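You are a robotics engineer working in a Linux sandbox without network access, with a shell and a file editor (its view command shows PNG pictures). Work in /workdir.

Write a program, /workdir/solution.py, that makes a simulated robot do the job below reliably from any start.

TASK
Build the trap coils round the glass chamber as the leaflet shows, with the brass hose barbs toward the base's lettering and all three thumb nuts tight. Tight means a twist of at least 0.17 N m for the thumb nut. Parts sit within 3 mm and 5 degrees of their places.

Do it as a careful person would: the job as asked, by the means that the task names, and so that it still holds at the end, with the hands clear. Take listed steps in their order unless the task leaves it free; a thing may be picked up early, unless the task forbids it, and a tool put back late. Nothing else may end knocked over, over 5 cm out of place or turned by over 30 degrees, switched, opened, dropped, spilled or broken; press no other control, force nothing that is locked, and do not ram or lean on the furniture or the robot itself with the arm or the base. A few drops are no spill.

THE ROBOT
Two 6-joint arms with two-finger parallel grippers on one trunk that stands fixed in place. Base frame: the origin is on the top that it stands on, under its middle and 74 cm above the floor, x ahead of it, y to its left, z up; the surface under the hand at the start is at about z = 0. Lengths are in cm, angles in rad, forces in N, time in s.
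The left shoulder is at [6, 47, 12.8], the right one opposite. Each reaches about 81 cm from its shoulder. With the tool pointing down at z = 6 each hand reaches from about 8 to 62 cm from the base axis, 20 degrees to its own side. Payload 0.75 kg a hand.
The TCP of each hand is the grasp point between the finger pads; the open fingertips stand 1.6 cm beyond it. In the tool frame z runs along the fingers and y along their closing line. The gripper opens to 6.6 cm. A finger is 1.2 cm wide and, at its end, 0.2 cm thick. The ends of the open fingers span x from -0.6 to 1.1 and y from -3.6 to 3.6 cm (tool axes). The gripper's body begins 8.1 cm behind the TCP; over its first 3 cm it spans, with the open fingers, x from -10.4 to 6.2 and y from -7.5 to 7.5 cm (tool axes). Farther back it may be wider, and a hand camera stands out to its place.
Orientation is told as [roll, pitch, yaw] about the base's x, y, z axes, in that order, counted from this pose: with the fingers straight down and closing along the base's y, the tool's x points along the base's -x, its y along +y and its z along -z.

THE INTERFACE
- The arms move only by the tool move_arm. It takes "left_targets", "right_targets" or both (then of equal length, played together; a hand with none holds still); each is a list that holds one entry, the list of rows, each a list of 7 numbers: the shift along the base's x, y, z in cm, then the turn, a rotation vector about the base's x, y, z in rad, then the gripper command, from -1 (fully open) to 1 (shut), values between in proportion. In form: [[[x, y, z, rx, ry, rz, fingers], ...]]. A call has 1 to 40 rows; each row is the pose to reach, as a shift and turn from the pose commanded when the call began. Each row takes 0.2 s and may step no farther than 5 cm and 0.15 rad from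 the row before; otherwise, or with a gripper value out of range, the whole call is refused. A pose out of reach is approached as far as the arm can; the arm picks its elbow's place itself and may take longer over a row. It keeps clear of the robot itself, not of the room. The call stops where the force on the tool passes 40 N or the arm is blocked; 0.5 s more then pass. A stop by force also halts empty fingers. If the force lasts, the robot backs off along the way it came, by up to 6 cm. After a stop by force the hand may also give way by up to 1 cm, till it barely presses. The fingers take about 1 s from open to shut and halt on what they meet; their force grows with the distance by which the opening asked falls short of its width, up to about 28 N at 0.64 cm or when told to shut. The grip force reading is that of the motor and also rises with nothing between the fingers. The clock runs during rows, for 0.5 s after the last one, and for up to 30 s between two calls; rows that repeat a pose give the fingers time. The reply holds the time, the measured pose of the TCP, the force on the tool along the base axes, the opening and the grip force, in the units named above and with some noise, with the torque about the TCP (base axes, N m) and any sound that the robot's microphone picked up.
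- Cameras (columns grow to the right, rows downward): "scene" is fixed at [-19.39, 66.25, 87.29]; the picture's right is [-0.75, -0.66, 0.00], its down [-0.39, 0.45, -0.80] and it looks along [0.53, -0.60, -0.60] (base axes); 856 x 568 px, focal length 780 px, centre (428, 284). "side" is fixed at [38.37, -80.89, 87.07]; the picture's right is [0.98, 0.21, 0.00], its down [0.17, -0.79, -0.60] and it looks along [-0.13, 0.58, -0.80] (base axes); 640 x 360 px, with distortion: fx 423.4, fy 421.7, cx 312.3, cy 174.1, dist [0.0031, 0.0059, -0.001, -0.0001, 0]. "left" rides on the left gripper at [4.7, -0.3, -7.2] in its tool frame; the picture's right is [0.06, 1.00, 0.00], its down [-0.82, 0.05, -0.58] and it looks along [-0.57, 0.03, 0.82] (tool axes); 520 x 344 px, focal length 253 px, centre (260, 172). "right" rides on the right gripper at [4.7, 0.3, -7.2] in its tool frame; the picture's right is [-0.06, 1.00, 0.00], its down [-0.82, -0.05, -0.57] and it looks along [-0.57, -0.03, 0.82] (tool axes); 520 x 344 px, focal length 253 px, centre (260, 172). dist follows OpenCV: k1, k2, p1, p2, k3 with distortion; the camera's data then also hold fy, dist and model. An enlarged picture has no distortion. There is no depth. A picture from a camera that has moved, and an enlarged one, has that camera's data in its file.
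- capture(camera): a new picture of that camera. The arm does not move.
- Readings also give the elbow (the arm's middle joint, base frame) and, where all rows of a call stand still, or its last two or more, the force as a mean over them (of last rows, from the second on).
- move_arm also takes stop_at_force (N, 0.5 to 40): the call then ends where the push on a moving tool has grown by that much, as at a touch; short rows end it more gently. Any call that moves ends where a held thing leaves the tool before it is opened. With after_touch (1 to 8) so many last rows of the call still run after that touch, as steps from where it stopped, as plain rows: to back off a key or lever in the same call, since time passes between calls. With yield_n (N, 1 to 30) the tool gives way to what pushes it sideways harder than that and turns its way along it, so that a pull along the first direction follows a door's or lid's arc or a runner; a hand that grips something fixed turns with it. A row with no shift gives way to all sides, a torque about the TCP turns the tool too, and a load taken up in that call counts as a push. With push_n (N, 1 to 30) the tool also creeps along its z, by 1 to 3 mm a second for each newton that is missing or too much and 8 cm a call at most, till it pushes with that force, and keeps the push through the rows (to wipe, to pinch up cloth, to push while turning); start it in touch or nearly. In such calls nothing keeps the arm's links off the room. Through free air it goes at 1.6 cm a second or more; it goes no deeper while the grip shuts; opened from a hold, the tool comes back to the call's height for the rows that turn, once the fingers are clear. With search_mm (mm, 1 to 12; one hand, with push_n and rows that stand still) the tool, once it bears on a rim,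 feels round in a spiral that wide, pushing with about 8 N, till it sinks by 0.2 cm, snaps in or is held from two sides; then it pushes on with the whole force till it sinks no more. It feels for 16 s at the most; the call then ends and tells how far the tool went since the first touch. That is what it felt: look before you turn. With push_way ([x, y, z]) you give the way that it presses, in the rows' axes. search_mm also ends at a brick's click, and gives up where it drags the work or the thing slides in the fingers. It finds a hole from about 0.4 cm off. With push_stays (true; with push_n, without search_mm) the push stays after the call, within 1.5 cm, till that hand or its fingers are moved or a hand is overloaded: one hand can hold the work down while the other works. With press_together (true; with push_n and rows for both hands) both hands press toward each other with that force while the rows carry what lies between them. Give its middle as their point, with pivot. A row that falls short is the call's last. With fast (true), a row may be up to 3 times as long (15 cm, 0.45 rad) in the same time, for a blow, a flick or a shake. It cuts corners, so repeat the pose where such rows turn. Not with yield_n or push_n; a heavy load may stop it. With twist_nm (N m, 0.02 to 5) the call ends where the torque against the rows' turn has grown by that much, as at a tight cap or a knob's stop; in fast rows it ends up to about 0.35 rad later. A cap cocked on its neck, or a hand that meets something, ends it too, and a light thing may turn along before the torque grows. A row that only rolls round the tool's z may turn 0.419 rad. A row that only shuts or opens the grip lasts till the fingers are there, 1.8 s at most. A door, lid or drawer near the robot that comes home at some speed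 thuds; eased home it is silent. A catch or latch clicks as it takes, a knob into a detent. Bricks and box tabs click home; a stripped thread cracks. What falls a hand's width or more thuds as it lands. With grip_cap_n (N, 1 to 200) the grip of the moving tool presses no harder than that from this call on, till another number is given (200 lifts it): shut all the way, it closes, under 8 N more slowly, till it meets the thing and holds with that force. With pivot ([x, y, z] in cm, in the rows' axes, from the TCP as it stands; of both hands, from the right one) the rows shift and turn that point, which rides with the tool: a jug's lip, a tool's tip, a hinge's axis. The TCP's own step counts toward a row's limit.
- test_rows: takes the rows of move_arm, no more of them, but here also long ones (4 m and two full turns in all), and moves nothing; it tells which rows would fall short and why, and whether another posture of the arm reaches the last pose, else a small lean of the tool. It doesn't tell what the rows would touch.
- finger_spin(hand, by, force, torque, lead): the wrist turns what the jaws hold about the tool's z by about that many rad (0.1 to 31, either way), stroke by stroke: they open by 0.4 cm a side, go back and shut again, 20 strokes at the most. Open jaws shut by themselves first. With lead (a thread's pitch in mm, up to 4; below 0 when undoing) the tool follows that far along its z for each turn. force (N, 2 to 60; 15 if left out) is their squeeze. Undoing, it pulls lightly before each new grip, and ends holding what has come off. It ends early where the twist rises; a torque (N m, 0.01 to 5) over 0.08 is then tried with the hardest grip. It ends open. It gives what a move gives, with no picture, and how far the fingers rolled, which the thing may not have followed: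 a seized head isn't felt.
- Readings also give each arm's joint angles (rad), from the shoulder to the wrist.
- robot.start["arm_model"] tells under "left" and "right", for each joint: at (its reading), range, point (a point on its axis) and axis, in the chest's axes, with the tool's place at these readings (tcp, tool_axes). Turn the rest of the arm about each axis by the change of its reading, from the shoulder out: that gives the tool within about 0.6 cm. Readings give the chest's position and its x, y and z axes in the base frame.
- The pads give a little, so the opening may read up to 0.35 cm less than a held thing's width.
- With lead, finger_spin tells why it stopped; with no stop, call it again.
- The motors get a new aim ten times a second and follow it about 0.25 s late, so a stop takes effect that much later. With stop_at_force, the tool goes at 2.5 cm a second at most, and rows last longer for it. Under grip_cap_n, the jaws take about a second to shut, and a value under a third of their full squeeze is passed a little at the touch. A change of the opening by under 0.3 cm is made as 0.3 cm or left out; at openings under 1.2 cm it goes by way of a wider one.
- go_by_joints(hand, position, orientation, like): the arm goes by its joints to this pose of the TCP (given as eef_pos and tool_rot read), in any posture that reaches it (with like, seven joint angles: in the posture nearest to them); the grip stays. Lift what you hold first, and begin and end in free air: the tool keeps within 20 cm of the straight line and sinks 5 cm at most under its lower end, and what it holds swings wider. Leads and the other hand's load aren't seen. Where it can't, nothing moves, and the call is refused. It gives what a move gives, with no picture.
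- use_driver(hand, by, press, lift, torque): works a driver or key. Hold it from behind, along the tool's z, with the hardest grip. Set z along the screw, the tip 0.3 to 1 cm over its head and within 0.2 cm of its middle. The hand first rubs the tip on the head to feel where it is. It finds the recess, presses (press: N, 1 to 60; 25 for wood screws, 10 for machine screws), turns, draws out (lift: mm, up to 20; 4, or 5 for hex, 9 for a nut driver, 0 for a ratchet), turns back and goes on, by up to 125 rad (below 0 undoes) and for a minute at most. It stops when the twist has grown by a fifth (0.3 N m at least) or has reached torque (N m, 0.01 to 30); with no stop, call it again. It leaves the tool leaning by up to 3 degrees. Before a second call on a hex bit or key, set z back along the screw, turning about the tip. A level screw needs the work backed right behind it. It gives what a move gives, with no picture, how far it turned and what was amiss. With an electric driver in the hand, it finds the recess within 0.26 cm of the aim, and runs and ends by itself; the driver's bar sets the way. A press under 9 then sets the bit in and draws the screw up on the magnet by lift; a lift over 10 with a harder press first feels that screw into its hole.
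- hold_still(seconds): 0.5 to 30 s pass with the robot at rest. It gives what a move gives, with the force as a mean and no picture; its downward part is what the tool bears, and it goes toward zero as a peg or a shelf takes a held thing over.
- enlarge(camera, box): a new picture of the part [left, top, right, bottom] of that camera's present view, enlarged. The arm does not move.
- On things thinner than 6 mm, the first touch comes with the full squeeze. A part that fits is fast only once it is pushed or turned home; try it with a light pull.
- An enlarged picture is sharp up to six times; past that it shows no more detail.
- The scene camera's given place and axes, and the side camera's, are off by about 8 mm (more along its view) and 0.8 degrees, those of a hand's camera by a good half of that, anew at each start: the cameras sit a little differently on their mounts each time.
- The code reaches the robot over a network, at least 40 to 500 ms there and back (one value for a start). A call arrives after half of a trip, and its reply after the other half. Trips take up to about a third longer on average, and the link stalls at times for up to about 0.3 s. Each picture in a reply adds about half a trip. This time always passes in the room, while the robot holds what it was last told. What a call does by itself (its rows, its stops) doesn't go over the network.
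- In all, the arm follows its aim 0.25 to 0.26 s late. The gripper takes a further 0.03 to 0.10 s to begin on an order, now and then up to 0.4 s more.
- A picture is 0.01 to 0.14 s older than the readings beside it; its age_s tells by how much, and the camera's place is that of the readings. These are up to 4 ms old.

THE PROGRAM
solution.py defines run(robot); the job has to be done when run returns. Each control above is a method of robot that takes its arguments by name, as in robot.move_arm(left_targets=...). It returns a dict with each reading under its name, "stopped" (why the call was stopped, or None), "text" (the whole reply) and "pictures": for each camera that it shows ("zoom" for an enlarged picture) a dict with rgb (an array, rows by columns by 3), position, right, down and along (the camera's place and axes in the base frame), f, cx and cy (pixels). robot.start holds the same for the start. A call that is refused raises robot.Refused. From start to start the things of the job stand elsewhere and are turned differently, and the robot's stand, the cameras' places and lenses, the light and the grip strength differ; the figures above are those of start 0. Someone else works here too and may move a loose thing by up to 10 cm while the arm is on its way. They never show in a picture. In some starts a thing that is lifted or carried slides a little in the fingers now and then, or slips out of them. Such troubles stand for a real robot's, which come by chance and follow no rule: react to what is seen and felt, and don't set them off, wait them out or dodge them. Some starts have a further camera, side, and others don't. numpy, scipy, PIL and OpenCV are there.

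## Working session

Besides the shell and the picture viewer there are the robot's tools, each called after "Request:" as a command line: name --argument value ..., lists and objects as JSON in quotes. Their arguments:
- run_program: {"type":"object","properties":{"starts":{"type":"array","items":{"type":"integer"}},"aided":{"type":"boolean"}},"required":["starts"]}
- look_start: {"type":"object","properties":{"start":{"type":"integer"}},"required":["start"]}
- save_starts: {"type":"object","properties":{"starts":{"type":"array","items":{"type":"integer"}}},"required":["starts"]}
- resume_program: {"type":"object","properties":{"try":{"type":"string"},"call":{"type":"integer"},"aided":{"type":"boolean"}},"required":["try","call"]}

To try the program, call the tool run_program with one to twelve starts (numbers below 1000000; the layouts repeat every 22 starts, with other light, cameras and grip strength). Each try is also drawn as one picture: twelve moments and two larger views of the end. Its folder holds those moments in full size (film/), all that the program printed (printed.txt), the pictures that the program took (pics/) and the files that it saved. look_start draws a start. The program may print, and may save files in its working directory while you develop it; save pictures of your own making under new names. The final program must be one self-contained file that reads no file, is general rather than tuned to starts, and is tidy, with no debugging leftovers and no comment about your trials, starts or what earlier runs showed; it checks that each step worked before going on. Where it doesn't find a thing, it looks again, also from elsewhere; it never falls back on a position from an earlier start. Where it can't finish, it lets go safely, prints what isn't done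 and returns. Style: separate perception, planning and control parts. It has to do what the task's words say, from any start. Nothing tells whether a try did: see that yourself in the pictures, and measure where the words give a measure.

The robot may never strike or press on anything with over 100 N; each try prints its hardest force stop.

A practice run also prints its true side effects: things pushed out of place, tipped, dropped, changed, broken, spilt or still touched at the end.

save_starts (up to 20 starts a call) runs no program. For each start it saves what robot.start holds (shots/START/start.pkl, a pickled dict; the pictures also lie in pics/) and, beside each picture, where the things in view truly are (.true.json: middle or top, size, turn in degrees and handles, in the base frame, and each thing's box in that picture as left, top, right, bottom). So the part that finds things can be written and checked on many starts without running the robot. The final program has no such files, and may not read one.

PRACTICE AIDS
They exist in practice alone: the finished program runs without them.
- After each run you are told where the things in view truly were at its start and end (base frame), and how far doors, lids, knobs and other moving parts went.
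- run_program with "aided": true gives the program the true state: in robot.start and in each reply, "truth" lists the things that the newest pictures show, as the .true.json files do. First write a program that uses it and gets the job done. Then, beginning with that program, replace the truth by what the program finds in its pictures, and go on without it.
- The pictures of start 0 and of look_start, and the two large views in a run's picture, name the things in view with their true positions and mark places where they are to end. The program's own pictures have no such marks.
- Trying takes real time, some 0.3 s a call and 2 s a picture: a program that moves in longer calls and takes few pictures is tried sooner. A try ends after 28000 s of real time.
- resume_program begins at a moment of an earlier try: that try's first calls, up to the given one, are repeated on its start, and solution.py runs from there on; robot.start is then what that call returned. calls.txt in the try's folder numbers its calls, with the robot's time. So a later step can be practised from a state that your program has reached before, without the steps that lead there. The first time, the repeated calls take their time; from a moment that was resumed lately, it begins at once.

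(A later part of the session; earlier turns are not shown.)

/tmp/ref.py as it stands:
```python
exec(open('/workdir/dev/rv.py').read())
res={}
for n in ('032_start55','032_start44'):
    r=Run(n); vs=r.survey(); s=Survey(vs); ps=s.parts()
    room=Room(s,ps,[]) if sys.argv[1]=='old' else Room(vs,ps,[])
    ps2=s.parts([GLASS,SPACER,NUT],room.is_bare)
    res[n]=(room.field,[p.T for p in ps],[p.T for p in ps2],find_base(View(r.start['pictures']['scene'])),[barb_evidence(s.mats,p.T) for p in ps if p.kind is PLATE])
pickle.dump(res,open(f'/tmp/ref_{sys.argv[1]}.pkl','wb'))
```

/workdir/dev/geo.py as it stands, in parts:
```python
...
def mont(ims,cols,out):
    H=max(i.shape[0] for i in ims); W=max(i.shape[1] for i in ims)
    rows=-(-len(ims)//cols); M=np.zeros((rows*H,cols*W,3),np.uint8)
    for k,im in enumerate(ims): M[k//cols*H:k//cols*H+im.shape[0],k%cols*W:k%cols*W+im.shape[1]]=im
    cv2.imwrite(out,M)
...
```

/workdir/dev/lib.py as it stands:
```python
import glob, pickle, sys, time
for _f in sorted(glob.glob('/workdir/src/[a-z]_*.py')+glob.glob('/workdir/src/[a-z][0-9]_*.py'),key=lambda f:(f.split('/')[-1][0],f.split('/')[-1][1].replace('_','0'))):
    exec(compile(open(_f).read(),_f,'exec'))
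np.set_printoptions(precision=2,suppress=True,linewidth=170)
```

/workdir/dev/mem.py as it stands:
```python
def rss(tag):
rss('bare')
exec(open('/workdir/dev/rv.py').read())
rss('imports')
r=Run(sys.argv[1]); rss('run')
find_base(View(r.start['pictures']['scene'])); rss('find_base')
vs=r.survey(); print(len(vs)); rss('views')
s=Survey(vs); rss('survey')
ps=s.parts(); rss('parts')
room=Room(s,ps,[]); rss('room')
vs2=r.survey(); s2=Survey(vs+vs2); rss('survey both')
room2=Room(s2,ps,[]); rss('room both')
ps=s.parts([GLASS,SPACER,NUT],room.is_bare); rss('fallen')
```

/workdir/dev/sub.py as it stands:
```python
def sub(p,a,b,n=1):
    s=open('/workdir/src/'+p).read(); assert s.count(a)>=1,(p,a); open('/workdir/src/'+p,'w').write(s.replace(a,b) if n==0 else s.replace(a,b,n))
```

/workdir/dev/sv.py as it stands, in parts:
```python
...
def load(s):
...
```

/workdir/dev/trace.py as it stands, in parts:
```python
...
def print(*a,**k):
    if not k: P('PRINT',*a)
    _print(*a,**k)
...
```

```bash
cd /workdir && sed -i -E "s/^sub\('([a-z0-9_]+)',/sub('\1.py',/" /tmp/e.py && python3 /tmp/e.py && python3 /tmp/ref.py new && python3 - <<'EOF'
import pickle,numpy as np
a,b=(pickle.load(open(f'/tmp/ref_{k}.pkl','rb')) for k in('old','new'))
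for n in a:
    for x,y in zip(a[n],b[n]): print(n,np.shape(x),np.shape(y),np.abs(np.array(x)-np.array(y)).max())
EOF
sed -i 's/Room(s,ps/Room(vs,ps/; s/s2=Survey(vs+vs2); //; s/Room(s2,ps/Room(vs+vs2,ps/' dev/mem.py; python3 dev/mem.py 032_start55
```

```text
032_start55 (180, 180, 39) (180, 180, 39) 9.490205776785388e-07
032_start55 (11, 4, 4) (11, 4, 4) 0.0
032_start55 (11, 4, 4) (11, 4, 4) 0.0
032_start55 (4, 4) (4, 4) 0.0
032_start55 (2, 3) (2, 3) 0.0
032_start44 (180, 180, 39) (180, 180, 39) 9.490205776785388e-07
032_start44 (11, 4, 4) (11, 4, 4) 0.0
032_start44 (11, 4, 4) (11, 4, 4) 0.0
032_start44 (4, 4) (4, 4) 0.0
032_start44 (2, 3) (2, 3) 0.0
bare RSS 10 HWM 10
imports RSS 82 HWM 82
run RSS 86 HWM 88
find_base RSS 91 HWM 110
23
views RSS 105 HWM 110
survey RSS 125 HWM 125
parts RSS 168 HWM 192
room RSS 209 HWM 257
survey both RSS 209 HWM 257
room both RSS 212 HWM 265
fallen RSS 227 HWM 265
```

Request:
run_program --starts '[606,202,1111,1213,1315,1417,1519,1621,1723,1825,1927,2029]'

```text
start 606: the program ran to its end; ended at 1600 s after 961 calls; force stops 0; side effects: none; picture: runs/034_start606/film.png
truly, at the start (base frame, cm): cooling plate middle [29.3, -2.3, 0.5], turned -90.0 degrees; magnet coil middle [43.1, -1.6, 0.9], turned -87.0 degrees; cooling plate middle [17.7, -22.6, 0.5], turned -156.0 degrees; magnet coil middle [45.2, -44.8, 0.9], turned 175.0 degrees; glass trap chamber middle [48.3, -18.1, 3.5], turned -135.0 degrees; spacer middle [9.7, -4.2, 1.8], turned -165.0 degrees; spacer middle [18.2, 10.6, 1.8], turned 12.0 degrees; thumb nut middle [24.7, -38.9, 0.7], turned -105.0 degrees; thumb nut middle [20.7, -45.2, 0.7], turned -14.0 degrees; thumb nut middle [57.8, -43.3, 0.7], turned 20.0 degrees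; narrow shield tube middle [45.8, 50.3, 4.5], turned -90.0 degrees; heater sleeve middle [35.8, 47.8, 2.9], turned -90.0 degrees; wide shield lid middle [28.8, 57.2, 0.8], turned -90.0 degrees; leaflet middle [62.2, 35.3, 13.3], turned -90.0 degrees; swab tube middle [31.3, -66.0, 4.9], turned -90.0 degrees; dropper bottle middle [38.3, -66.0, 4.5], turned -90.0 degrees
truly, at the end (base frame, cm): cooling plate middle [34.8, -18.8, 1.5], turned -90.0 degrees; magnet coil middle [35.7, -18.8, 2.9], turned -90.0 degrees; cooling plate middle [34.8, -18.8, 9.7], turned -90.0 degrees; magnet coil middle [34.3, -19.6, 8.3], turned 150.0 degrees; glass trap chamber middle [34.8, -18.7, 4.5], turned 45.0 degrees; spacer middle [32.1, -14.3, 5.6], turned -135.0 degrees; spacer middle [40.0, -18.8, 5.6], turned -24.0 degrees; spacer middle [32.2, -23.3, 5.6], turned 138.0 degrees; thumb nut middle [40.0, -18.7, 10.8], turned -85.0 degrees; thumb nut middle [32.2, -14.2, 10.8], turned 30.0 degrees; thumb nut middle [32.2, -23.3, 10.8], turned 92.0 degrees; heater sleeve middle [35.8, 47.8, 2.9], turned -90.0 degrees; narrow shield tube middle [45.8, 50.3, 4.5], turned -90.0 degrees; wide shield lid middle [28.8, 57.2, 0.8], turned -90.0 degrees; swab tube middle [31.3, -66.0, 4.9], turned -90.0 degrees; lens brush middle [23.8, -66.0, 5.2], turned -90.0 degrees
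upper cooling plate: stopped in row 6 (right hand): the held thing left the tool; the commanded pose is now the measured one
thumb nut 1: the thumb nut is not where it was seen
thumb nut 1: twist 0.29 N m
thumb nut 2: twist 0.24 N m
thumb nut 3: twist 0.28 N m
The stack is built and its three nuts are tight.

start 202: the program ran to its end; ended at 1348 s after 613 calls; force stops 0; side effects: none; picture: runs/034_start202/film.png
truly, at the start (base frame, cm): cooling plate middle [29.3, -2.2, 0.5], turned -90.0 degrees; magnet coil middle [43.7, -3.6, 0.9], turned -22.0 degrees; cooling plate middle [23.2, -32.5, 0.5], turned -110.0 degrees; magnet coil middle [43.9, -39.2, 0.9], turned 4.0 degrees; glass trap chamber middle [30.2, -47.2, 3.5], turned 172.0 degrees; spacer middle [13.7, -4.7, 1.8], turned 151.0 degrees; spacer middle [29.6, 8.1, 1.8], turned -135.0 degrees; spacer middle [20.5, 3.1, 1.8], turned 123.0 degrees; thumb nut middle [20.4, -18.0, 0.7], turned 13.0 degrees; thumb nut middle [19.8, -48.0, 0.7], turned -65.0 degrees; thumb nut middle [37.0, -29.9, 0.7], turned -164.0 degrees; heater sleeve middle [35.8, 47.8, 2.9], turned -90.0 degrees; narrow shield tube middle [45.8, 50.3, 4.5], turned -90.0 degrees; wide shield lid middle [28.8, 57.3, 0.8], turned -90.0 degrees; vapour cell middle [27.3, 22.8, 2.5], turned -90.0 degrees; copper solenoid middle [36.8, 21.8, 3.8], turned -90.0 degrees
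truly, at the end (base frame, cm): cooling plate middle [34.9, -18.7, 1.5], turned -90.0 degrees; magnet coil middle [34.5, -17.8, 2.9], turned 12.0 degrees; cooling plate middle [23.2, -32.5, 0.5], turned -110.0 degrees; magnet coil middle [43.9, -39.2, 0.9], turned 4.0 degrees; glass trap chamber middle [34.8, -18.7, 4.5], turned 142.0 degrees; spacer middle [40.0, -18.7, 7.4], turned 156.0 degrees; spacer middle [32.2, -14.2, 3.8], turned -163.0 degrees; spacer middle [40.0, -18.7, 3.8], turned 98.0 degrees; thumb nut middle [20.4, -18.0, 0.7], turned 13.0 degrees; thumb nut middle [19.8, -48.0, 0.7], turned -65.0 degrees; thumb nut middle [37.0, -29.9, 0.7], turned -164.0 degrees; heater sleeve middle [35.8, 47.8, 2.9], turned -90.0 degrees; narrow shield tube middle [45.8, 50.3, 4.5], turned -90.0 degrees; wide shield lid middle [28.8, 57.3, 0.8], turned -90.0 degrees; swab tube middle [31.3, -66.0, 4.9], turned -90.0 degrees; lens brush middle [23.8, -66.0, 5.2], turned -90.0 degrees
spacer 1: the spacer has not come to rest in its place
spacer 1: the spacer has not come to rest in its place
spacer 2: the spacer has not come to rest in its place
spacer 3: no spacer is to be seen on the table
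spacer 3: no spacer is to be seen on the table
spacer 3: no spacer is to be seen on the table
spacer 3: no spacer is to be seen on the table
spacer 3: no spacer is to be seen on the table
spacer 3: no spacer is to be seen on the table
spacer 3: no spacer is to be seen on the table
spacer 3: no spacer is to be seen on the table
spacer 3: no spacer is to be seen on the table
Stopping: the spacer 3 could not be placed
Not done: place the spacer 3; place the upper coil; place the upper cooling plate; place the thumb nut 1; place the thumb nut 2; place the thumb nut 3; tighten thumb nut 1; tighten thumb nut 2; tighten thumb nut 3

start 1111: the program ran to its end; ended at 1689 s after 867 calls; force stops 0; side effects: none; picture: runs/034_start1111/film.png
truly, at the start (base frame, cm): cooling plate middle [25.0, 1.9, 0.5], turned -45.0 degrees; magnet coil middle [15.7, -14.8, 0.9], turned -156.0 degrees; cooling plate middle [16.9, -32.4, 0.5], turned -52.0 degrees; magnet coil middle [39.4, -55.0, 0.9], turned 146.0 degrees; glass trap chamber middle [46.3, -8.7, 3.5], turned 64.0 degrees; spacer middle [36.5, -4.6, 1.8], turned 129.0 degrees; spacer middle [39.5, -10.0, 1.8], turned 137.0 degrees; spacer middle [48.1, -18.5, 1.8], turned -97.0 degrees; thumb nut middle [46.7, -29.6, 0.7], turned 110.0 degrees; thumb nut middle [47.7, -35.0, 0.7], turned -65.0 degrees; thumb nut middle [39.3, -35.9, 0.7], turned 49.0 degrees; narrow shield tube middle [45.8, 50.3, 4.5], turned -90.0 degrees; heater sleeve middle [35.8, 47.8, 2.9], turned -90.0 degrees; wide shield lid middle [28.8, 57.2, 0.8], turned -90.0 degrees; leaflet middle [62.2, 35.3, 13.3], turned -90.0 degrees; copper solenoid middle [36.8, 21.8, 3.8], turned -90.0 degrees
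truly, at the end (base frame, cm): cooling plate middle [34.8, -18.7, 1.5], turned -90.0 degrees; magnet coil middle [34.3, -19.6, 2.9], turned 150.0 degrees; cooling plate middle [34.8, -18.7, 9.7], turned -90.0 degrees; magnet coil middle [34.3, -17.9, 8.3], turned 30.0 degrees; glass trap chamber middle [34.8, -18.7, 4.5], turned -117.0 degrees; spacer middle [32.2, -14.3, 5.6], turned 115.0 degrees; spacer middle [40.0, -18.8, 5.6], turned 138.0 degrees; spacer middle [32.2, -23.3, 5.6], turned 159.0 degrees; thumb nut middle [32.2, -14.2, 10.8], turned -27.0 degrees; thumb nut middle [32.2, -23.3, 10.8], turned 175.0 degrees; thumb nut middle [40.0, -18.7, 10.8], turned 62.0 degrees; narrow shield tube middle [45.8, 50.3, 4.5], turned -90.0 degrees; heater sleeve middle [35.8, 47.8, 2.9], turned -90.0 degrees; wide shield lid middle [28.8, 57.2, 0.8], turned -90.0 degrees; leaflet middle [62.2, 35.3, 13.3], turned -90.0 degrees; swab tube middle [31.3, -66.0, 4.9], turned -90.0 degrees
upper cooling plate: the cooling plate is not where it was seen
thumb nut 1: twist 0.26 N m
thumb nut 2: twist 0.24 N m
thumb nut 3: twist 0.26 N m
The stack is built and its three nuts are tight.

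start 1213: the program ran to its end; ended at 1594 s after 1120 calls; force stops 0; side effects: none; picture: runs/034_start1213/film.png
truly, at the start (base frame, cm): cooling plate middle [12.9, -13.3, 0.5], turned -53.0 degrees; magnet coil middle [42.3, -4.6, 0.9], turned -104.0 degrees; cooling plate middle [24.6, -37.3, 0.5], turned -80.0 degrees; magnet coil middle [45.0, -35.1, 0.9], turned -94.0 degrees; glass trap chamber middle [49.0, -51.0, 3.5], turned 60.0 degrees; spacer middle [29.2, 3.4, 1.8], turned 13.0 degrees; spacer middle [52.2, 6.1, 1.8], turned -154.0 degrees; spacer middle [37.2, 16.8, 1.8], turned -121.0 degrees; thumb nut middle [45.1, -26.3, 0.7], turned -87.0 degrees; thumb nut middle [34.8, -48.3, 0.7], turned 163.0 degrees; thumb nut middle [22.6, -48.5, 0.7], turned -170.0 degrees; heater sleeve middle [35.8, 47.8, 2.9], turned -90.0 degrees; narrow shield tube middle [45.8, 50.3, 4.5], turned -90.0 degrees; wide shield lid middle [28.8, 57.3, 0.8], turned -90.0 degrees; swab tube middle [31.3, -66.0, 4.9], turned -90.0 degrees; lens brush middle [23.8, -66.0, 5.2], turned -90.0 degrees
truly, at the end (base frame, cm): cooling plate middle [34.8, -18.8, 1.5], turned -90.0 degrees; magnet coil middle [35.8, -18.8, 2.9], turned -90.0 degrees; cooling plate middle [34.8, -18.8, 9.7], turned -90.0 degrees; magnet coil middle [35.7, -18.8, 8.3], turned -90.0 degrees; glass trap chamber middle [34.8, -18.8, 4.5], turned -32.0 degrees; spacer middle [40.0, -18.7, 5.6], turned -4.0 degrees; spacer middle [32.2, -23.3, 5.6], turned -31.0 degrees; spacer middle [32.1, -14.3, 5.6], turned -90.0 degrees; thumb nut middle [32.2, -23.2, 10.8], turned 74.0 degrees; thumb nut middle [40.0, -18.7, 10.8], turned 127.0 degrees; thumb nut middle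 [32.2, -14.2, 10.8], turned -159.0 degrees; heater sleeve middle [35.8, 47.8, 2.9], turned -90.0 degrees; narrow shield tube middle [45.8, 50.3, 4.5], turned -90.0 degrees; wide shield lid middle [28.8, 57.3, 0.8], turned -90.0 degrees; swab tube middle [31.3, -66.0, 4.9], turned -90.0 degrees; lens brush middle [23.8, -66.0, 5.2], turned -90.0 degrees
lower cooling plate: the cooling plate is not where it was seen
glass chamber: stopped in row 8 (right hand): the held thing left the tool; the commanded pose is now the measured one
thumb nut 1: twist 0.28 N m
thumb nut 2: twist 0.31 N m
thumb nut 3: twist 0.32 N m
The stack is built and its three nuts are tight.

start 1315: the program ran to its end; ended at 1150 s after 711 calls; force stops 0; side effects: none; picture: runs/034_start1315/film.png
truly, at the start (base frame, cm): cooling plate middle [33.2, -4.4, 0.5], turned 5.0 degrees; magnet coil middle [15.2, -18.8, 0.9], turned 157.0 degrees; cooling plate middle [29.5, -34.6, 0.5], turned 107.0 degrees; magnet coil middle [44.7, -39.1, 0.9], turned -98.0 degrees; glass trap chamber middle [43.1, -17.1, 3.5], turned -178.0 degrees; spacer middle [19.7, -5.5, 1.8], turned 48.0 degrees; spacer middle [11.9, -4.1, 1.8], turned 162.0 degrees; spacer middle [19.6, -1.7, 1.8], turned -48.0 degrees; thumb nut middle [16.9, -37.0, 0.7], turned -118.0 degrees; thumb nut middle [37.5, -48.6, 0.7], turned 77.0 degrees; thumb nut middle [25.7, -24.1, 0.7], turned 19.0 degrees; heater sleeve middle [35.8, 47.8, 2.9], turned -90.0 degrees; narrow shield tube middle [45.8, 50.3, 4.5], turned -90.0 degrees; wide shield lid middle [28.8, 57.2, 0.8], turned -90.0 degrees; vapour cell middle [27.3, 22.8, 2.5], turned -90.0 degrees; copper solenoid middle [36.8, 21.8, 3.8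], turned -90.0 degrees
truly, at the end (base frame, cm): cooling plate middle [34.9, -18.8, 1.5], turned -90.0 degrees; magnet coil middle [34.3, -19.6, 2.9], turned 150.0 degrees; cooling plate middle [34.8, -18.7, 9.7], turned -90.0 degrees; magnet coil middle [35.8, -18.8, 8.3], turned -90.0 degrees; glass trap chamber middle [34.8, -18.7, 4.5], turned 61.0 degrees; spacer middle [32.2, -14.2, 5.6], turned 20.0 degrees; spacer middle [32.2, -23.2, 5.6], turned -154.0 degrees; spacer middle [40.0, -18.7, 5.6], turned -76.0 degrees; thumb nut middle [32.2, -23.3, 10.8], turned -124.0 degrees; thumb nut middle [40.0, -18.8, 10.8], turned 43.0 degrees; thumb nut middle [32.2, -14.2, 10.8], turned -180.0 degrees; heater sleeve middle [35.8, 47.8, 2.9], turned -90.0 degrees; narrow shield tube middle [45.8, 50.3, 4.5], turned -90.0 degrees; wide shield lid middle [28.8, 57.2, 0.8], turned -90.0 degrees; swab tube middle [31.3, -66.0, 4.9], turned -90.0 degrees; lens brush middle [23.8, -66.0, 5.2], turned -90.0 degrees
thumb nut 1: twist 0.36 N m
thumb nut 2: twist 0.32 N m
thumb nut 3: twist 0.36 N m
The stack is built and its three nuts are tight.

start 1417: the program ran to its end; ended at 1207 s after 778 calls; force stops 0; side effects: none; picture: runs/034_start1417/film.png
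truly, at the start (base frame, cm): cooling plate middle [17.8, 4.7, 0.5], turned 84.0 degrees; magnet coil middle [43.9, 2.8, 0.9], turned -75.0 degrees; cooling plate middle [17.9, -31.8, 0.5], turned 59.0 degrees; magnet coil middle [38.5, -54.6, 0.9], turned -160.0 degrees; glass trap chamber middle [41.3, -32.9, 3.5], turned 70.0 degrees; spacer middle [30.9, -8.1, 1.8], turned 179.0 degrees; spacer middle [38.6, -8.6, 1.8], turned 115.0 degrees; spacer middle [21.5, -16.3, 1.8], turned -71.0 degrees; thumb nut middle [34.6, -31.3, 0.7], turned -83.0 degrees; thumb nut middle [38.0, -41.2, 0.7], turned -82.0 degrees; thumb nut middle [42.6, -41.2, 0.7], turned -94.0 degrees; narrow shield tube middle [45.8, 50.3, 4.5], turned -90.0 degrees; heater sleeve middle [35.8, 47.8, 2.9], turned -90.0 degrees; leaflet middle [62.2, 35.3, 13.3], turned -90.0 degrees; swab tube middle [31.3, -66.0, 4.9], turned -90.0 degrees; dropper bottle middle [38.3, -66.0, 4.5], turned -90.0 degrees
truly, at the end (base frame, cm): cooling plate middle [34.8, -18.7, 9.7], turned -90.0 degrees; magnet coil middle [35.8, -18.7, 2.9], turned -90.0 degrees; cooling plate middle [34.9, -18.7, 1.5], turned -90.0 degrees; magnet coil middle [35.7, -18.7, 8.3], turned -90.0 degrees; glass trap chamber middle [34.8, -18.7, 4.5], turned 70.0 degrees; spacer middle [40.0, -18.8, 5.6], turned 162.0 degrees; spacer middle [32.3, -23.3, 5.6], turned 114.0 degrees; spacer middle [32.3, -14.2, 5.6], turned -72.0 degrees; thumb nut middle [32.2, -23.2, 10.8], turned -58.0 degrees; thumb nut middle [40.0, -18.7, 10.8], turned -118.0 degrees; thumb nut middle [32.2, -14.2, 10.8], turned -96.0 degrees; narrow shield tube middle [45.8, 50.3, 4.5], turned -90.0 degrees; heater sleeve middle [35.8, 47.8, 2.9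], turned -90.0 degrees; leaflet middle [62.2, 35.3, 13.3], turned -90.0 degrees; swab tube middle [31.3, -66.0, 4.9], turned -90.0 degrees; lens brush middle [23.8, -66.0, 5.2], turned -90.0 degrees
thumb nut 1: twist 0.31 N m
thumb nut 2: twist 0.29 N m
thumb nut 3: twist 0.28 N m
The stack is built and its three nuts are tight.

start 1519: the program ran to its end; ended at 1304 s after 691 calls; force stops 0; side effects: none; picture: runs/034_start1519/film.png
truly, at the start (base frame, cm): cooling plate middle [16.6, 1.2, 0.5], turned 29.0 degrees; magnet coil middle [33.4, 0.2, 0.9], turned 177.0 degrees; cooling plate middle [35.4, -44.2, 0.5], turned 1.0 degrees; magnet coil middle [43.4, -29.6, 0.9], turned 65.0 degrees; glass trap chamber middle [19.2, -46.4, 3.5], turned 54.0 degrees; spacer middle [30.0, -29.1, 1.8], turned 125.0 degrees; spacer middle [49.8, -14.6, 1.8], turned 139.0 degrees; spacer middle [42.0, -4.4, 1.8], turned -35.0 degrees; thumb nut middle [7.9, -25.6, 0.7], turned 117.0 degrees; thumb nut middle [50.8, -46.9, 0.7], turned -110.0 degrees; thumb nut middle [22.7, -24.8, 0.7], turned 133.0 degrees; heater sleeve middle [35.8, 47.8, 2.9], turned -90.0 degrees; narrow shield tube middle [45.8, 50.3, 4.5], turned -90.0 degrees; wide shield lid middle [28.8, 57.3, 0.8], turned -90.0 degrees; vapour cell middle [27.3, 22.8, 2.5], turned -90.0 degrees; swab tube middle [31.3, -66.0, 4.9], turned -90.0 degrees
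truly, at the end (base frame, cm): cooling plate middle [34.9, -18.7, 1.5], turned -90.0 degrees; magnet coil middle [34.3, -19.6, 2.9], turned 150.0 degrees; cooling plate middle [34.8, -18.8, 9.7], turned -90.0 degrees; magnet coil middle [34.3, -19.6, 8.3], turned 150.0 degrees; glass trap chamber middle [34.8, -18.7, 4.5], turned 54.0 degrees; spacer middle [40.0, -18.8, 5.6], turned -112.0 degrees; spacer middle [32.3, -23.2, 5.6], turned 42.0 degrees; spacer middle [32.2, -14.3, 5.6], turned -52.0 degrees; thumb nut middle [40.0, -18.7, 10.8], turned 72.0 degrees; thumb nut middle [32.2, -23.2, 10.8], turned 87.0 degrees; thumb nut middle [32.2, -14.2, 10.8], turned 12.0 degrees; heater sleeve middle [35.8, 47.8, 2.9], turned -90.0 degrees; narrow shield tube middle [45.8, 50.3, 4.5], turned -90.0 degrees; wide shield lid middle [28.8, 57.3, 0.8], turned -90.0 degrees; swab tube middle [31.3, -66.0, 4.9], turned -90.0 degrees; lens brush middle [23.8, -66.0, 5.2], turned -90.0 degrees
thumb nut 1: twist 0.25 N m
thumb nut 2: twist 0.22 N m
thumb nut 3: twist 0.26 N m
The stack is built and its three nuts are tight.

start 1621: the program ran to its end; ended at 1339 s after 785 calls; force stops 0; side effects: none; picture: runs/034_start1621/film.png
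truly, at the start (base frame, cm): cooling plate middle [17.0, -4.5, 0.5], turned -58.0 degrees; magnet coil middle [36.5, 2.9, 0.9], turned -107.0 degrees; cooling plate middle [9.4, -22.8, 0.5], turned -32.0 degrees; magnet coil middle [37.2, -38.7, 0.9], turned 169.0 degrees; glass trap chamber middle [45.4, -27.7, 3.5], turned 1.0 degrees; spacer middle [41.6, -11.0, 1.8], turned -1.0 degrees; spacer middle [19.4, 11.3, 1.8], turned -142.0 degrees; spacer middle [53.3, 1.3, 1.8], turned -144.0 degrees; thumb nut middle [50.2, -52.1, 0.7], turned -76.0 degrees; thumb nut middle [26.4, -42.1, 0.7], turned 55.0 degrees; thumb nut middle [35.2, -48.0, 0.7], turned 27.0 degrees; narrow shield tube middle [45.8, 50.3, 4.5], turned -90.0 degrees; heater sleeve middle [35.8, 47.8, 2.9], turned -90.0 degrees; wide shield lid middle [28.8, 57.3, 0.8], turned -90.0 degrees; leaflet middle [62.2, 35.3, 13.3], turned -90.0 degrees; swab tube middle [31.3, -66.0, 4.9], turned -90.0 degrees
truly, at the end (base frame, cm): cooling plate middle [34.9, -18.7, 1.5], turned -90.0 degrees; magnet coil middle [35.8, -18.7, 2.9], turned -90.0 degrees; cooling plate middle [34.8, -18.7, 9.7], turned -90.0 degrees; magnet coil middle [35.8, -18.8, 8.3], turned -90.0 degrees; glass trap chamber middle [34.8, -18.8, 4.5], turned -178.0 degrees; spacer middle [40.1, -18.7, 5.6], turned -1.0 degrees; spacer middle [32.2, -14.3, 5.6], turned -157.0 degrees; spacer middle [32.2, -23.2, 5.6], turned -127.0 degrees; thumb nut middle [32.2, -23.2, 10.8], turned 178.0 degrees; thumb nut middle [40.0, -18.7, 10.8], turned 86.0 degrees; thumb nut middle [32.2, -14.2, 10.8], turned 118.0 degrees; narrow shield tube middle [45.8, 50.3, 4.5], turned -90.0 degrees; heater sleeve middle [35.8, 47.8, 2.9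], turned -90.0 degrees; leaflet middle [62.2, 35.3, 13.3], turned -90.0 degrees; swab tube middle [31.3, -66.0, 4.9], turned -90.0 degrees; wide shield lid middle [28.8, 57.3, 0.8], turned -90.0 degrees
thumb nut 2: the thumb nut is not where it was seen
thumb nut 1: twist 0.26 N m
thumb nut 2: twist 0.25 N m
thumb nut 3: twist 0.26 N m
The stack is built and its three nuts are tight.

start 1723: the program ran to its end; ended at 1630 s after 1000 calls; force stops 0; side effects: none; picture: runs/034_start1723/film.png
truly, at the start (base frame, cm): cooling plate middle [21.3, 1.7, 0.5], turned 11.0 degrees; magnet coil middle [41.8, 3.4, 0.9], turned -89.0 degrees; cooling plate middle [28.7, -46.6, 0.5], turned 93.0 degrees; magnet coil middle [48.3, -53.1, 0.9], turned -173.0 degrees; glass trap chamber middle [34.7, -7.2, 3.5], turned -124.0 degrees; spacer middle [19.2, -12.4, 1.8], turned 37.0 degrees; spacer middle [11.4, 1.5, 1.8], turned -4.0 degrees; spacer middle [43.9, -6.3, 1.8], turned 78.0 degrees; thumb nut middle [34.4, -34.6, 0.7], turned 1.0 degrees; thumb nut middle [17.4, -23.6, 0.7], turned 161.0 degrees; thumb nut middle [27.4, -8.6, 0.7], turned 177.0 degrees; heater sleeve middle [35.8, 47.8, 2.9], turned -90.0 degrees; narrow shield tube middle [45.8, 50.3, 4.5], turned -90.0 degrees; wide shield lid middle [28.8, 57.3, 0.8], turned -90.0 degrees; vapour cell middle [27.3, 22.8, 2.5], turned -90.0 degrees; copper solenoid middle [36.8, 21.8, 3.8], turned -90.0 degrees
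truly, at the end (base frame, cm): cooling plate middle [34.8, -18.7, 1.5], turned -90.0 degrees; magnet coil middle [35.7, -18.8, 2.9], turned -90.0 degrees; cooling plate middle [34.8, -18.8, 9.7], turned -90.0 degrees; magnet coil middle [35.8, -18.7, 8.3], turned -90.0 degrees; glass trap chamber middle [34.8, -18.7, 4.5], turned -125.0 degrees; spacer middle [40.0, -18.7, 5.6], turned 19.0 degrees; spacer middle [32.2, -23.3, 5.6], turned 24.0 degrees; spacer middle [32.2, -14.3, 5.6], turned -60.0 degrees; thumb nut middle [40.0, -18.7, 10.8], turned -45.0 degrees; thumb nut middle [32.2, -23.2, 10.8], turned 43.0 degrees; thumb nut middle [32.2, -14.2, 10.8], turned 86.0 degrees; heater sleeve middle [35.8, 47.8, 2.9], turned -90.0 degrees; narrow shield tube middle [45.8, 50.3, 4.5], turned -90.0 degrees; wide shield lid middle [28.8, 57.3, 0.8], turned -90.0 degrees; swab tube middle [31.3, -66.0, 4.9], turned -90.0 degrees; lens brush middle [23.8, -66.0, 5.2], turned -90.0 degrees
thumb nut 2: stopped in row 8 (right hand): the held thing left the tool; the commanded pose is now the measured one
thumb nut 2: the thumb nut lies the other way up
thumb nut 3: stopped in row 9 (right hand): the held thing left the tool; the commanded pose is now the measured one
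thumb nut 3: the thumb nut lies the other way up
thumb nut 1: twist 0.30 N m
thumb nut 2: twist 0.30 N m
thumb nut 3: twist 0.27 N m
The stack is built and its three nuts are tight.

start 1825: the program ran to its end; ended at 1895 s after 982 calls; force stops 0; side effects: none; picture: runs/034_start1825/film.png
truly, at the start (base frame, cm): cooling plate middle [21.0, -4.2, 0.5], turned 130.0 degrees; magnet coil middle [39.8, -0.4, 0.9], turned -8.0 degrees; cooling plate middle [17.9, -29.7, 0.5], turned -138.0 degrees; magnet coil middle [40.5, -35.2, 0.9], turned 124.0 degrees; glass trap chamber middle [40.6, -49.2, 3.5], turned 97.0 degrees; spacer middle [48.4, 12.3, 1.8], turned -1.0 degrees; spacer middle [26.4, 18.3, 1.8], turned 179.0 degrees; spacer middle [21.2, 9.2, 1.8], turned 66.0 degrees; thumb nut middle [28.0, -45.6, 0.7], turned -129.0 degrees; thumb nut middle [49.8, -52.1, 0.7], turned 36.0 degrees; thumb nut middle [20.8, -47.6, 0.7], turned 96.0 degrees; heater sleeve middle [35.8, 47.8, 2.9], turned -90.0 degrees; narrow shield tube middle [45.8, 50.3, 4.5], turned -90.0 degrees; wide shield lid middle [28.8, 57.3, 0.8], turned -90.0 degrees; swab tube middle [31.3, -66.0, 4.9], turned -90.0 degrees; lens brush middle [23.8, -66.0, 5.2], turned -90.0 degrees
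truly, at the end (base frame, cm): cooling plate middle [34.8, -18.8, 1.5], turned -90.0 degrees; magnet coil middle [34.3, -17.9, 8.3], turned 30.0 degrees; cooling plate middle [34.8, -18.8, 9.7], turned -90.0 degrees; magnet coil middle [34.3, -19.6, 2.9], turned 150.0 degrees; glass trap chamber middle [34.8, -18.7, 4.5], turned 68.0 degrees; spacer middle [32.2, -23.3, 5.6], turned -4.0 degrees; spacer middle [32.1, -14.2, 5.6], turned 171.0 degrees; spacer middle [40.0, -18.8, 5.6], turned 34.0 degrees; thumb nut middle [40.0, -18.7, 10.8], turned -76.0 degrees; thumb nut middle [32.2, -14.2, 10.8], turned -89.0 degrees; thumb nut middle [32.2, -23.2, 10.8], turned 120.0 degrees; heater sleeve middle [35.8, 47.8, 2.9], turned -90.0 degrees; narrow shield tube middle [45.8, 50.3, 4.5], turned -90.0 degrees; wide shield lid middle [28.8, 57.3, 0.8], turned -90.0 degrees; swab tube middle [31.3, -66.0, 4.9], turned -90.0 degrees; lens brush middle [23.8, -66.0, 5.2], turned -90.0 degrees
lower coil: stopped in row 10 (right hand): the held thing left the tool; the commanded pose is now the measured one
thumb nut 1: twist 0.29 N m
thumb nut 2: twist 0.28 N m
thumb nut 3: twist 0.30 N m
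The stack is built and its three nuts are tight.

start 1927: the program ran to its end; ended at 1585 s after 947 calls; force stops 0; side effects: none; picture: runs/034_start1927/film.png
truly, at the start (base frame, cm): cooling plate middle [24.4, -5.6, 0.5], turned -128.0 degrees; magnet coil middle [44.0, 6.4, 0.9], turned -93.0 degrees; cooling plate middle [22.2, -53.5, 0.5], turned 104.0 degrees; magnet coil middle [43.7, -35.7, 0.9], turned -81.0 degrees; glass trap chamber middle [33.4, -29.7, 3.5], turned -121.0 degrees; spacer middle [35.4, 3.7, 1.8], turned -89.0 degrees; spacer middle [14.9, 6.1, 1.8], turned 81.0 degrees; spacer middle [18.3, -18.8, 1.8], turned 168.0 degrees; thumb nut middle [34.0, -35.5, 0.7], turned 152.0 degrees; thumb nut middle [22.6, -43.7, 0.7], turned -13.0 degrees; thumb nut middle [23.9, -31.9, 0.7], turned 155.0 degrees; heater sleeve middle [35.8, 47.8, 2.9], turned -90.0 degrees; narrow shield tube middle [45.8, 50.3, 4.5], turned -90.0 degrees; wide shield lid middle [28.8, 57.3, 0.8], turned -90.0 degrees; swab tube middle [31.3, -66.0, 4.9], turned -90.0 degrees; lens brush middle [23.8, -66.0, 5.2], turned -90.0 degrees
truly, at the end (base frame, cm): cooling plate middle [34.8, -18.7, 1.5], turned -90.0 degrees; magnet coil middle [34.3, -19.6, 8.3], turned 150.0 degrees; cooling plate middle [34.8, -18.8, 9.7], turned -90.0 degrees; magnet coil middle [34.3, -17.8, 2.9], turned 30.0 degrees; glass trap chamber middle [34.8, -18.7, 4.5], turned -107.0 degrees; spacer middle [32.2, -23.2, 5.6], turned -109.0 degrees; spacer middle [40.0, -18.8, 5.6], turned 69.0 degrees; spacer middle [32.1, -14.3, 5.6], turned 157.0 degrees; thumb nut middle [40.0, -18.7, 10.8], turned -167.0 degrees; thumb nut middle [32.2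, -23.2, 10.8], turned 6.0 degrees; thumb nut middle [32.2, -14.2, 10.8], turned -180.0 degrees; heater sleeve middle [35.8, 47.8, 2.9], turned -90.0 degrees; narrow shield tube middle [45.8, 50.3, 4.5], turned -90.0 degrees; wide shield lid middle [28.8, 57.3, 0.8], turned -90.0 degrees; swab tube middle [31.3, -66.0, 4.9], turned -90.0 degrees; lens brush middle [23.8, -66.0, 5.2], turned -90.0 degrees
lower coil: the coil is not where it was seen
thumb nut 3: stopped in row 10 (right hand): the held thing left the tool; the commanded pose is now the measured one
thumb nut 3: the thumb nut lies the other way up
thumb nut 1: twist 0.28 N m
thumb nut 2: twist 0.32 N m
thumb nut 3: twist 0.31 N m
The stack is built and its three nuts are tight.

start 2029: the program ran to its end; ended at 1182 s after 767 calls; force stops 0; side effects: none; picture: runs/034_start2029/film.png
truly, at the start (base frame, cm): cooling plate middle [19.5, -2.6, 0.5], turned -134.0 degrees; magnet coil middle [39.7, -3.4, 0.9], turned 69.0 degrees; cooling plate middle [23.3, -42.6, 0.5], turned 178.0 degrees; magnet coil middle [39.4, -39.8, 0.9], turned -91.0 degrees; glass trap chamber middle [25.1, -29.9, 3.5], turned 11.0 degrees; spacer middle [24.4, -13.9, 1.8], turned -83.0 degrees; spacer middle [30.1, 3.5, 1.8], turned 10.0 degrees; spacer middle [10.8, 8.5, 1.8], turned 71.0 degrees; thumb nut middle [14.2, -26.8, 0.7], turned -156.0 degrees; thumb nut middle [48.1, -16.9, 0.7], turned -92.0 degrees; thumb nut middle [50.0, -45.0, 0.7], turned -3.0 degrees; heater sleeve middle [35.8, 47.8, 2.9], turned -90.0 degrees; narrow shield tube middle [45.8, 50.3, 4.5], turned -90.0 degrees; wide shield lid middle [28.8, 57.2, 0.8], turned -90.0 degrees; vapour cell middle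 [27.3, 22.8, 2.5], turned -90.0 degrees; copper solenoid middle [36.8, 21.8, 3.8], turned -90.0 degrees
truly, at the end (base frame, cm): cooling plate middle [34.8, -18.7, 1.5], turned -90.0 degrees; magnet coil middle [34.3, -17.9, 2.9], turned 30.0 degrees; cooling plate middle [34.8, -18.8, 9.7], turned -90.0 degrees; magnet coil middle [35.8, -18.7, 8.3], turned -90.0 degrees; glass trap chamber middle [34.8, -18.8, 4.5], turned 26.0 degrees; spacer middle [40.0, -18.7, 5.6], turned -158.0 degrees; spacer middle [32.2, -23.2, 5.6], turned -7.0 degrees; spacer middle [32.2, -14.2, 5.6], turned 24.0 degrees; thumb nut middle [40.0, -18.7, 10.8], turned 114.0 degrees; thumb nut middle [32.2, -23.3, 10.8], turned 144.0 degrees; thumb nut middle [32.2, -14.2, 10.8], turned 172.0 degrees; heater sleeve middle [35.8, 47.8, 2.9], turned -90.0 degrees; narrow shield tube middle [45.8, 50.3, 4.5], turned -90.0 degrees; wide shield lid middle [28.8, 57.2, 0.8], turned -90.0 degrees; swab tube middle [31.3, -66.0, 4.9], turned -90.0 degrees; lens brush middle [23.8, -66.0, 5.2], turned -90.0 degrees
thumb nut 1: twist 0.32 N m
thumb nut 2: twist 0.27 N m
thumb nut 3: twist 0.34 N m
The stack is built and its three nuts are tight.
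```

```bash
cd /workdir; sort -k2 -n /tmp/mon.txt | head -3; grep -h END runs/034_*/out.txt; head -90 runs/034_start202/out.txt | cut -c1-230
```

```text
[1688] END calls 867 cpu 75 peak MB [254]
[1594] END calls 1120 cpu 89 peak MB [270]
[1150] END calls 711 cpu 62 peak MB [255]
[1207] END calls 778 cpu 60 peak MB [249]
[1304] END calls 691 cpu 61 peak MB [245]
[1340] END calls 785 cpu 65 peak MB [254]
[1630] END calls 1000 cpu 86 peak MB [249]
[1895] END calls 982 cpu 81 peak MB [274]
[1584] END calls 947 cpu 84 peak MB [249]
[1348] END calls 613 cpu 92 peak MB [264]
[1182] END calls 767 cpu 58 peak MB [244]
[1600] END calls 961 cpu 91 peak MB [294]
[0] LOOK_ROUND right
[72]   sight 0.89 598 [0.05 0.14 0.33] [-0.97  1.82  1.16] tip [-0.95  1.81  1.16]
[82]   sight 0.92 608 [-0.91 -0.33 -0.28] [-0.36 -0.15  0.27] tip [-0.43  0.04  0.27]
[82]   barbs 16 [-5. 16.] [12.81 -5.49 -7.59]
[82]   barbs 16 [-12. -14.] [10.39 -6.55 -6.86]
[82] MAP spa0.74[-5. 26.] coi0.70[ 8. 14.] thu0.69[  2. -11.] coi0.67[  9. -21.] spa0.67[-14.  22.] coo0.66[-5. 16.] spa0.63[-21.  14.] gla0.57[ -5. -28.] thu0.55[-15. -29.] coo0.53[-12. -14.]
[98]   sight 0.89 604 [-0.33 -0.02 -0.06] [ 0.09  0.47 -0.18] tip [ 0.09  0.54 -0.18]
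[108]   sight 0.89 604 [ 0.04 -0.01 -0.07] [ 0.08 -0.03 -0.03] tip [ 0.08 -0.04 -0.03]
[116]   sight 0.94 600 [0.02 0.01 0.07] [0.01 0.06 0.09] tip [0.01 0.05 0.09]
[123]   sight 0.91 587 [-0.03  0.    0.02] [-0.   -0.02 -0.  ] tip [-0.   -0.02 -0.  ]
[130]   sight 0.85 604 [ 0.08  0.05 -0.06] [ 0.01  0.02 -0.04] tip [ 0.02  0.01 -0.04]
[137]   sight 0.91 603 [-0.01  0.02  0.02] [ 0.01  0.02 -0.02] tip [ 0.01  0.03 -0.02]
[145]   sight 0.96 578 [ 0.04 -0.02 -0.03] [-0.    0.03 -0.02] tip [-0.01  0.02 -0.02]
[145]   barbs 23 [-12. -14.] [ 13.88  -9.4  -10.74]
[145]   barbs 23 [-6. 16.] [18.15 -5.82 -8.18]
[145] MAP spa0.96[-21.  14.] thu0.95[-14.   1.] coi0.91[ 9. 14.] spa0.90[-5. 27.] coo0.89[-12. -14.] thu0.89[  2. -11.] thu0.86[-15. -29.] spa0.85[-14.  22.] coi0.83[  9. -21.] coo0.82[-6. 16.] gla0.73[ -5. -28.]
[145] CK 56 lower cooling plate
[145] TAKE right cooling plate [-5.51 16.48] cost 1.55 lean -12 part in tool [0.3  3.15 1.86] q [60. 40. 81. -5. 49. 21.] end [0.   0.   1.95] tests 46 45
[179]   locate 0.93 304 [-5.49 16.55  0.03] moved [0.01 0.07] 0.0 tilt 0 low 0.01 d1
[183]   locate 0.91 268 [-5.5  16.56  0.05] moved [-0.    0.01] 0.0 tilt 0 low 0.02 d2
[195]   held 0.77 177 [ 0.74 -0.56  0.77] [-0.09 -0.1   0.02] at [-5.67 16.3   3.32] tilt 0.3 w 1.77 d3
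[195] ENTER right
[202]   held 0.78 179 [ 0.13 -0.12 -0.03] [ 0.    0.01 -0.  ] at [ 0.06  0.09 13.4 ] tilt 0.5 w 1.77 d4
[202]   sight 0.96 30 [ 0.02  0.   -0.01] [-0.03  0.02  0.01] tip [-0.03  0.02  0.01]
[214]   push miss [ 0.78 -1.1  -0.33] [ 0.01  0.02 -0.02] F [-2.7, -1.8, -2.8]
[214]   held 0.77 170 [-0.66  0.28 -0.63] [-0.04 -0.02  0.06] at [-0.1  -0.05 11.14] tilt 2.0 w 1.77 d5
[219]   slide miss [ 0.08 -0.19 -0.04] [ 0.01 -0.04  0.09] F [3.4, 3.2, -1.1]
[222]   slide miss [ 0.08 -0.04  0.08] [0.05 0.03 0.  ] F [1.4, 0.6, -1.5]
[225]   slide miss [ 0.27 -0.25  0.07] [ 0.   -0.    0.08] F [2.0, 2.5, -2.2]
[227]   slide miss [ 0.23 -0.13 -0.15] [0.03 0.01 0.07] F [-2.0, -0.2, -2.4]
[232]   stacked 0.87 267 [0.04 0.08 0.03] z 1.03 tilt 0.3 d6
[232] CK 135 lower coil
[232] TAKE right coil [ 8.51 14.27] cost 0.69 lean -12 part in tool [ 0.35 -3.15  2.05] q [54. 58. 47. -8. 66. 38.] end [0.   0.   2.15] tests 0 0
[240]   locate 0.81 299 [ 8.55 14.27  0.02] moved [0.04 0.  ] -0.0 tilt 0 low 0.01 d7
[244]   locate 0.76 254 [ 8.53 14.27  0.02] moved [-0.01 -0.  ] -0.1 tilt 0 low 0.02 d8
[258]   held 0.68 120 [-1.69 -0.37 10.67] [-0.11  0.09 -0.01] at [ 8.29 14.16  2.78] tilt 1.2 w 1.82 d9
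[258] ENTER right
[267]   held 0.73 106 [ 0.34 -0.48  7.24] [-0.02  0.03  0.03] at [-0.11 -0.07 13.26] tilt 0.6 w 1.82 d10
[267]   sight 0.89 43 [-0.02  0.    0.  ] [-0.    0.04  0.  ] tip [-0.    0.04  0.  ]
[275]   push miss [-0.62  0.51  0.11] [-0.   -0.08 -0.11] F [1.7, 2.5, -2.3]
[275]   held 0.81 107 [-0.43  0.28 -2.89] [0.04 0.02 0.  ] at [-0.1   0.11 11.15] tilt 1.1 w 1.82 d11
[280]   slide miss [-0.18 -0.07  0.14] [-0.13 -0.    0.05] F [1.4, 1.3, -3.5]
[283]   slide miss [ 0.12 -0.14  0.03] [0.12 0.03 0.03] F [-1.0, -0.7, -3.3]
[286]   slide miss [ 0.21 -0.21 -0.21] [ 0.09 -0.    0.09] F [0.3, -0.5, -3.8]
[288]   slide miss [ 0.05 -0.24 -0.12] [ 0.12 -0.02 -0.  ] F [-0.2, -0.3, -2.5]
[293]   stacked 0.54 241 [-0.    0.08 -0.03] z 1.97 tilt 1.0 d12
[293] CK 166 glass chamber
[293] TAKE right glass chamber [ -4.63 -28.47] cost 0.15 lean 0 part in tool [0.2 0.  6.9] q [ -0.  -1. 125.  -0.  56. -90.] end [0.   0.   1.05] tests 0 0
[301]   locate 0.85 200 [ -4.66 -28.45   0.04] moved [-0.02  0.03] -0.0 tilt 0 low 0.04 d13
[305]   locate 0.87 200 [ -4.66 -28.42   0.03] moved [0.   0.02] 0.0 tilt 0 low 0.03 d14
[316]   held 0.86 159 [-0.08  0.   -0.  ] [-0.02 -0.01  0.03] at [ -4.59 -28.38   4.07] tilt 0.3 w 1.9 d15
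[316] ENTER right
[323]   held 0.85 158 [ 0.06  0.06 -0.  ] [-0.01  0.01 -0.01] at [0.04 0.11 5.3 ] tilt 0.1 w 1.9 d16
[323]   sight 0.89 76 [-0.04  0.01 -0.03] [-0.    0.03  0.03] tip [-0.    0.04  0.03]
[332]   push miss [ 0.31 -0.54  0.01] [-0.07 -0.05 -0.16] F [-1.7, -1.8, -0.7]
[332]   held 0.80 149 [0.25 0.68 0.  ] [-0.06  0.03 -0.01] at [-0.03  0.05  1.31] tilt 1.4 w 1.9 d17
[335]   slide miss [-0.13  0.01  0.05] [-0.09  0.01  0.02] F [3.3, 2.4, 1.6]
[340]   stacked 0.80 200 [0.06 0.08 0.04] z 1.04 tilt 0.5 d18
[340] CK 192 spacer 1
[340] TAKE right spacer [-14.29  21.83] cost 0.12 lean 0 part in tool [0.2 0.  3.4] q [74. 51. 56. -0. 73. -1.] end [5.2  0.   3.85] tests 0 0
[348]   locate 0.98 178 [-14.3   21.81   0.12] moved [-0.   -0.01] -0.0 tilt 0 low 0.11 d19
[353]   locate 0.98 178 [-14.29  21.84   0.08] moved [0.01 0.03] -0.0 tilt 0 low 0.08 d20
[368]   held 0.94 82 [ 0.15 -0.11 -0.  ] [ 0.02 -0.05  0.05] at [-14.28  21.9    3.63] tilt 0.3 w 1.3 d21
[368] ENTER right
[375]   held 0.94 80 [-0.09 -0.07  0.  ] [0.01 0.01 0.01] at [ 5.2  -0.04 13.24] tilt 0.1 w 1.3 d22
[375]   sight 0.83 137 [0.05 0.02 0.  ] [ 0.02  0.02 -0.01] tip [ 0.02  0.01 -0.01]
[385]   push miss [-0.47  0.54  0.03] [-0.07 -0.06 -0.22] F [2.3, 1.5, 2.0]
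[385]   held 0.92 85 [-0.17  0.37 -0.01] [ 0.01 -0.   -0.04] at [ 5.28  0.11 11.26] tilt 0.3 w 1.3 d23
[389]   slide miss [-0.16  0.07  0.08] [-0.05 -0.07 -0.08] F [0.2, 0.9, -0.1]
[392]   slide miss [-0.13  0.19  0.24] [-0.05 -0.03 -0.12] F [1.2, 1.9, 0.5]
[395]   slide miss [ 0.03 -0.05  0.  ] [-0.08 -0.08 -0.07] F [1.6, -0.5, 0.3]
[401]   stacked 0.43 134 [-0.01  0.02 -0.13] z 3.67 tilt 0.8 d24
[401] PRINT spacer 1: the spacer has not come to rest in its place
[401] BACK_OFF left
[401] BACK_OFF right
[416]   stacked 0.49 162 [0.01 0.03 0.08] z 3.88 tilt 1.1 d25
[416] LOOK_ROUND right
[486]   barbs 14 [-12. -14.] [10.78 -5.02 -5.35]
[486] MAP thu0.94[-14.   1.] spa0.94[-21.  14.] spa0.87[-5. 27.] coo0.87[-12. -14.] thu0.87[-15. -29.] coi0.86[  9. -21.] thu0.85[  2. -11.]
[486] TAKE right spacer [-21.13  14.02] cost 0.14 lean 0 part in tool [0.2 0.  3.4] q [79. 34. 86. -0. 60. 34.] end [5.2  0.   3.85] tests 0 0
[501]   locate 0.99 176 [-21.16  14.04   0.09] moved [-0.03  0.02] -0.0 tilt 0 low 0.09 d26
[506]   locate 1.00 178 [-21.1   14.02   0.06] moved [ 0.06 -0.03] -0.0 tilt 0 low 0.06 d27
[516]   held 0.94 84 [-0.05  0.23  0.01] [ 0.03 -0.07  0.03] at [-21.06  13.99   3.87] tilt 0.4 w 1.22 d28
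[516] ENTER right
[523]   held 0.93 84 [-0.34  0.21 -0.  ] [ 0.01  0.   -0.02] at [ 5.19  0.03 13.35] tilt 0.4 w 1.22 d29
[523]   sight 0.76 136 [0.02 0.01 0.01] [-0.01  0.01 -0.01] tip [-0.    0.   -0.01]
[535]   push miss [-0.6   0.51 -0.19] [-0.02 -0.04 -0.06] F [1.6, 1.2, 0.8]
[535]   held 0.96 84 [-0.05  0.01  0.  ] [ 0. -0. -0.] at [ 5.2   0.09 11.12] tilt 0.7 w 1.22 d30
[539]   slide miss [-0.19  0.17 -0.15] [ 0.02  0.01 -0.07] F [-2.9, -2.9, -3.5]
[542]   slide miss [-0.27  0.25 -0.16] [-0.    0.01  0.02] F [-1.8, -1.6, -3.2]sort: cannot read: /tmp/mon.txt: No such file or directory
```

```bash
cd /workdir && python3 - <<'EOF'
exec(open('/workdir/dev/geo.py').read())
d='runs/034_start202/'
fs=[glob.glob(d+f'd{k:03d}_*')[0] for k in (8,9,10,11,12,24)]
ims=[cv2.imread(f) for f in fs]; print([i.shape for i in ims])
mont(ims,2,'/tmp/m.png')
EOF
```

```text
[(344, 520, 3), (344, 520, 3), (344, 520, 3), (344, 520, 3), (344, 520, 3), (344, 520, 3)]
```

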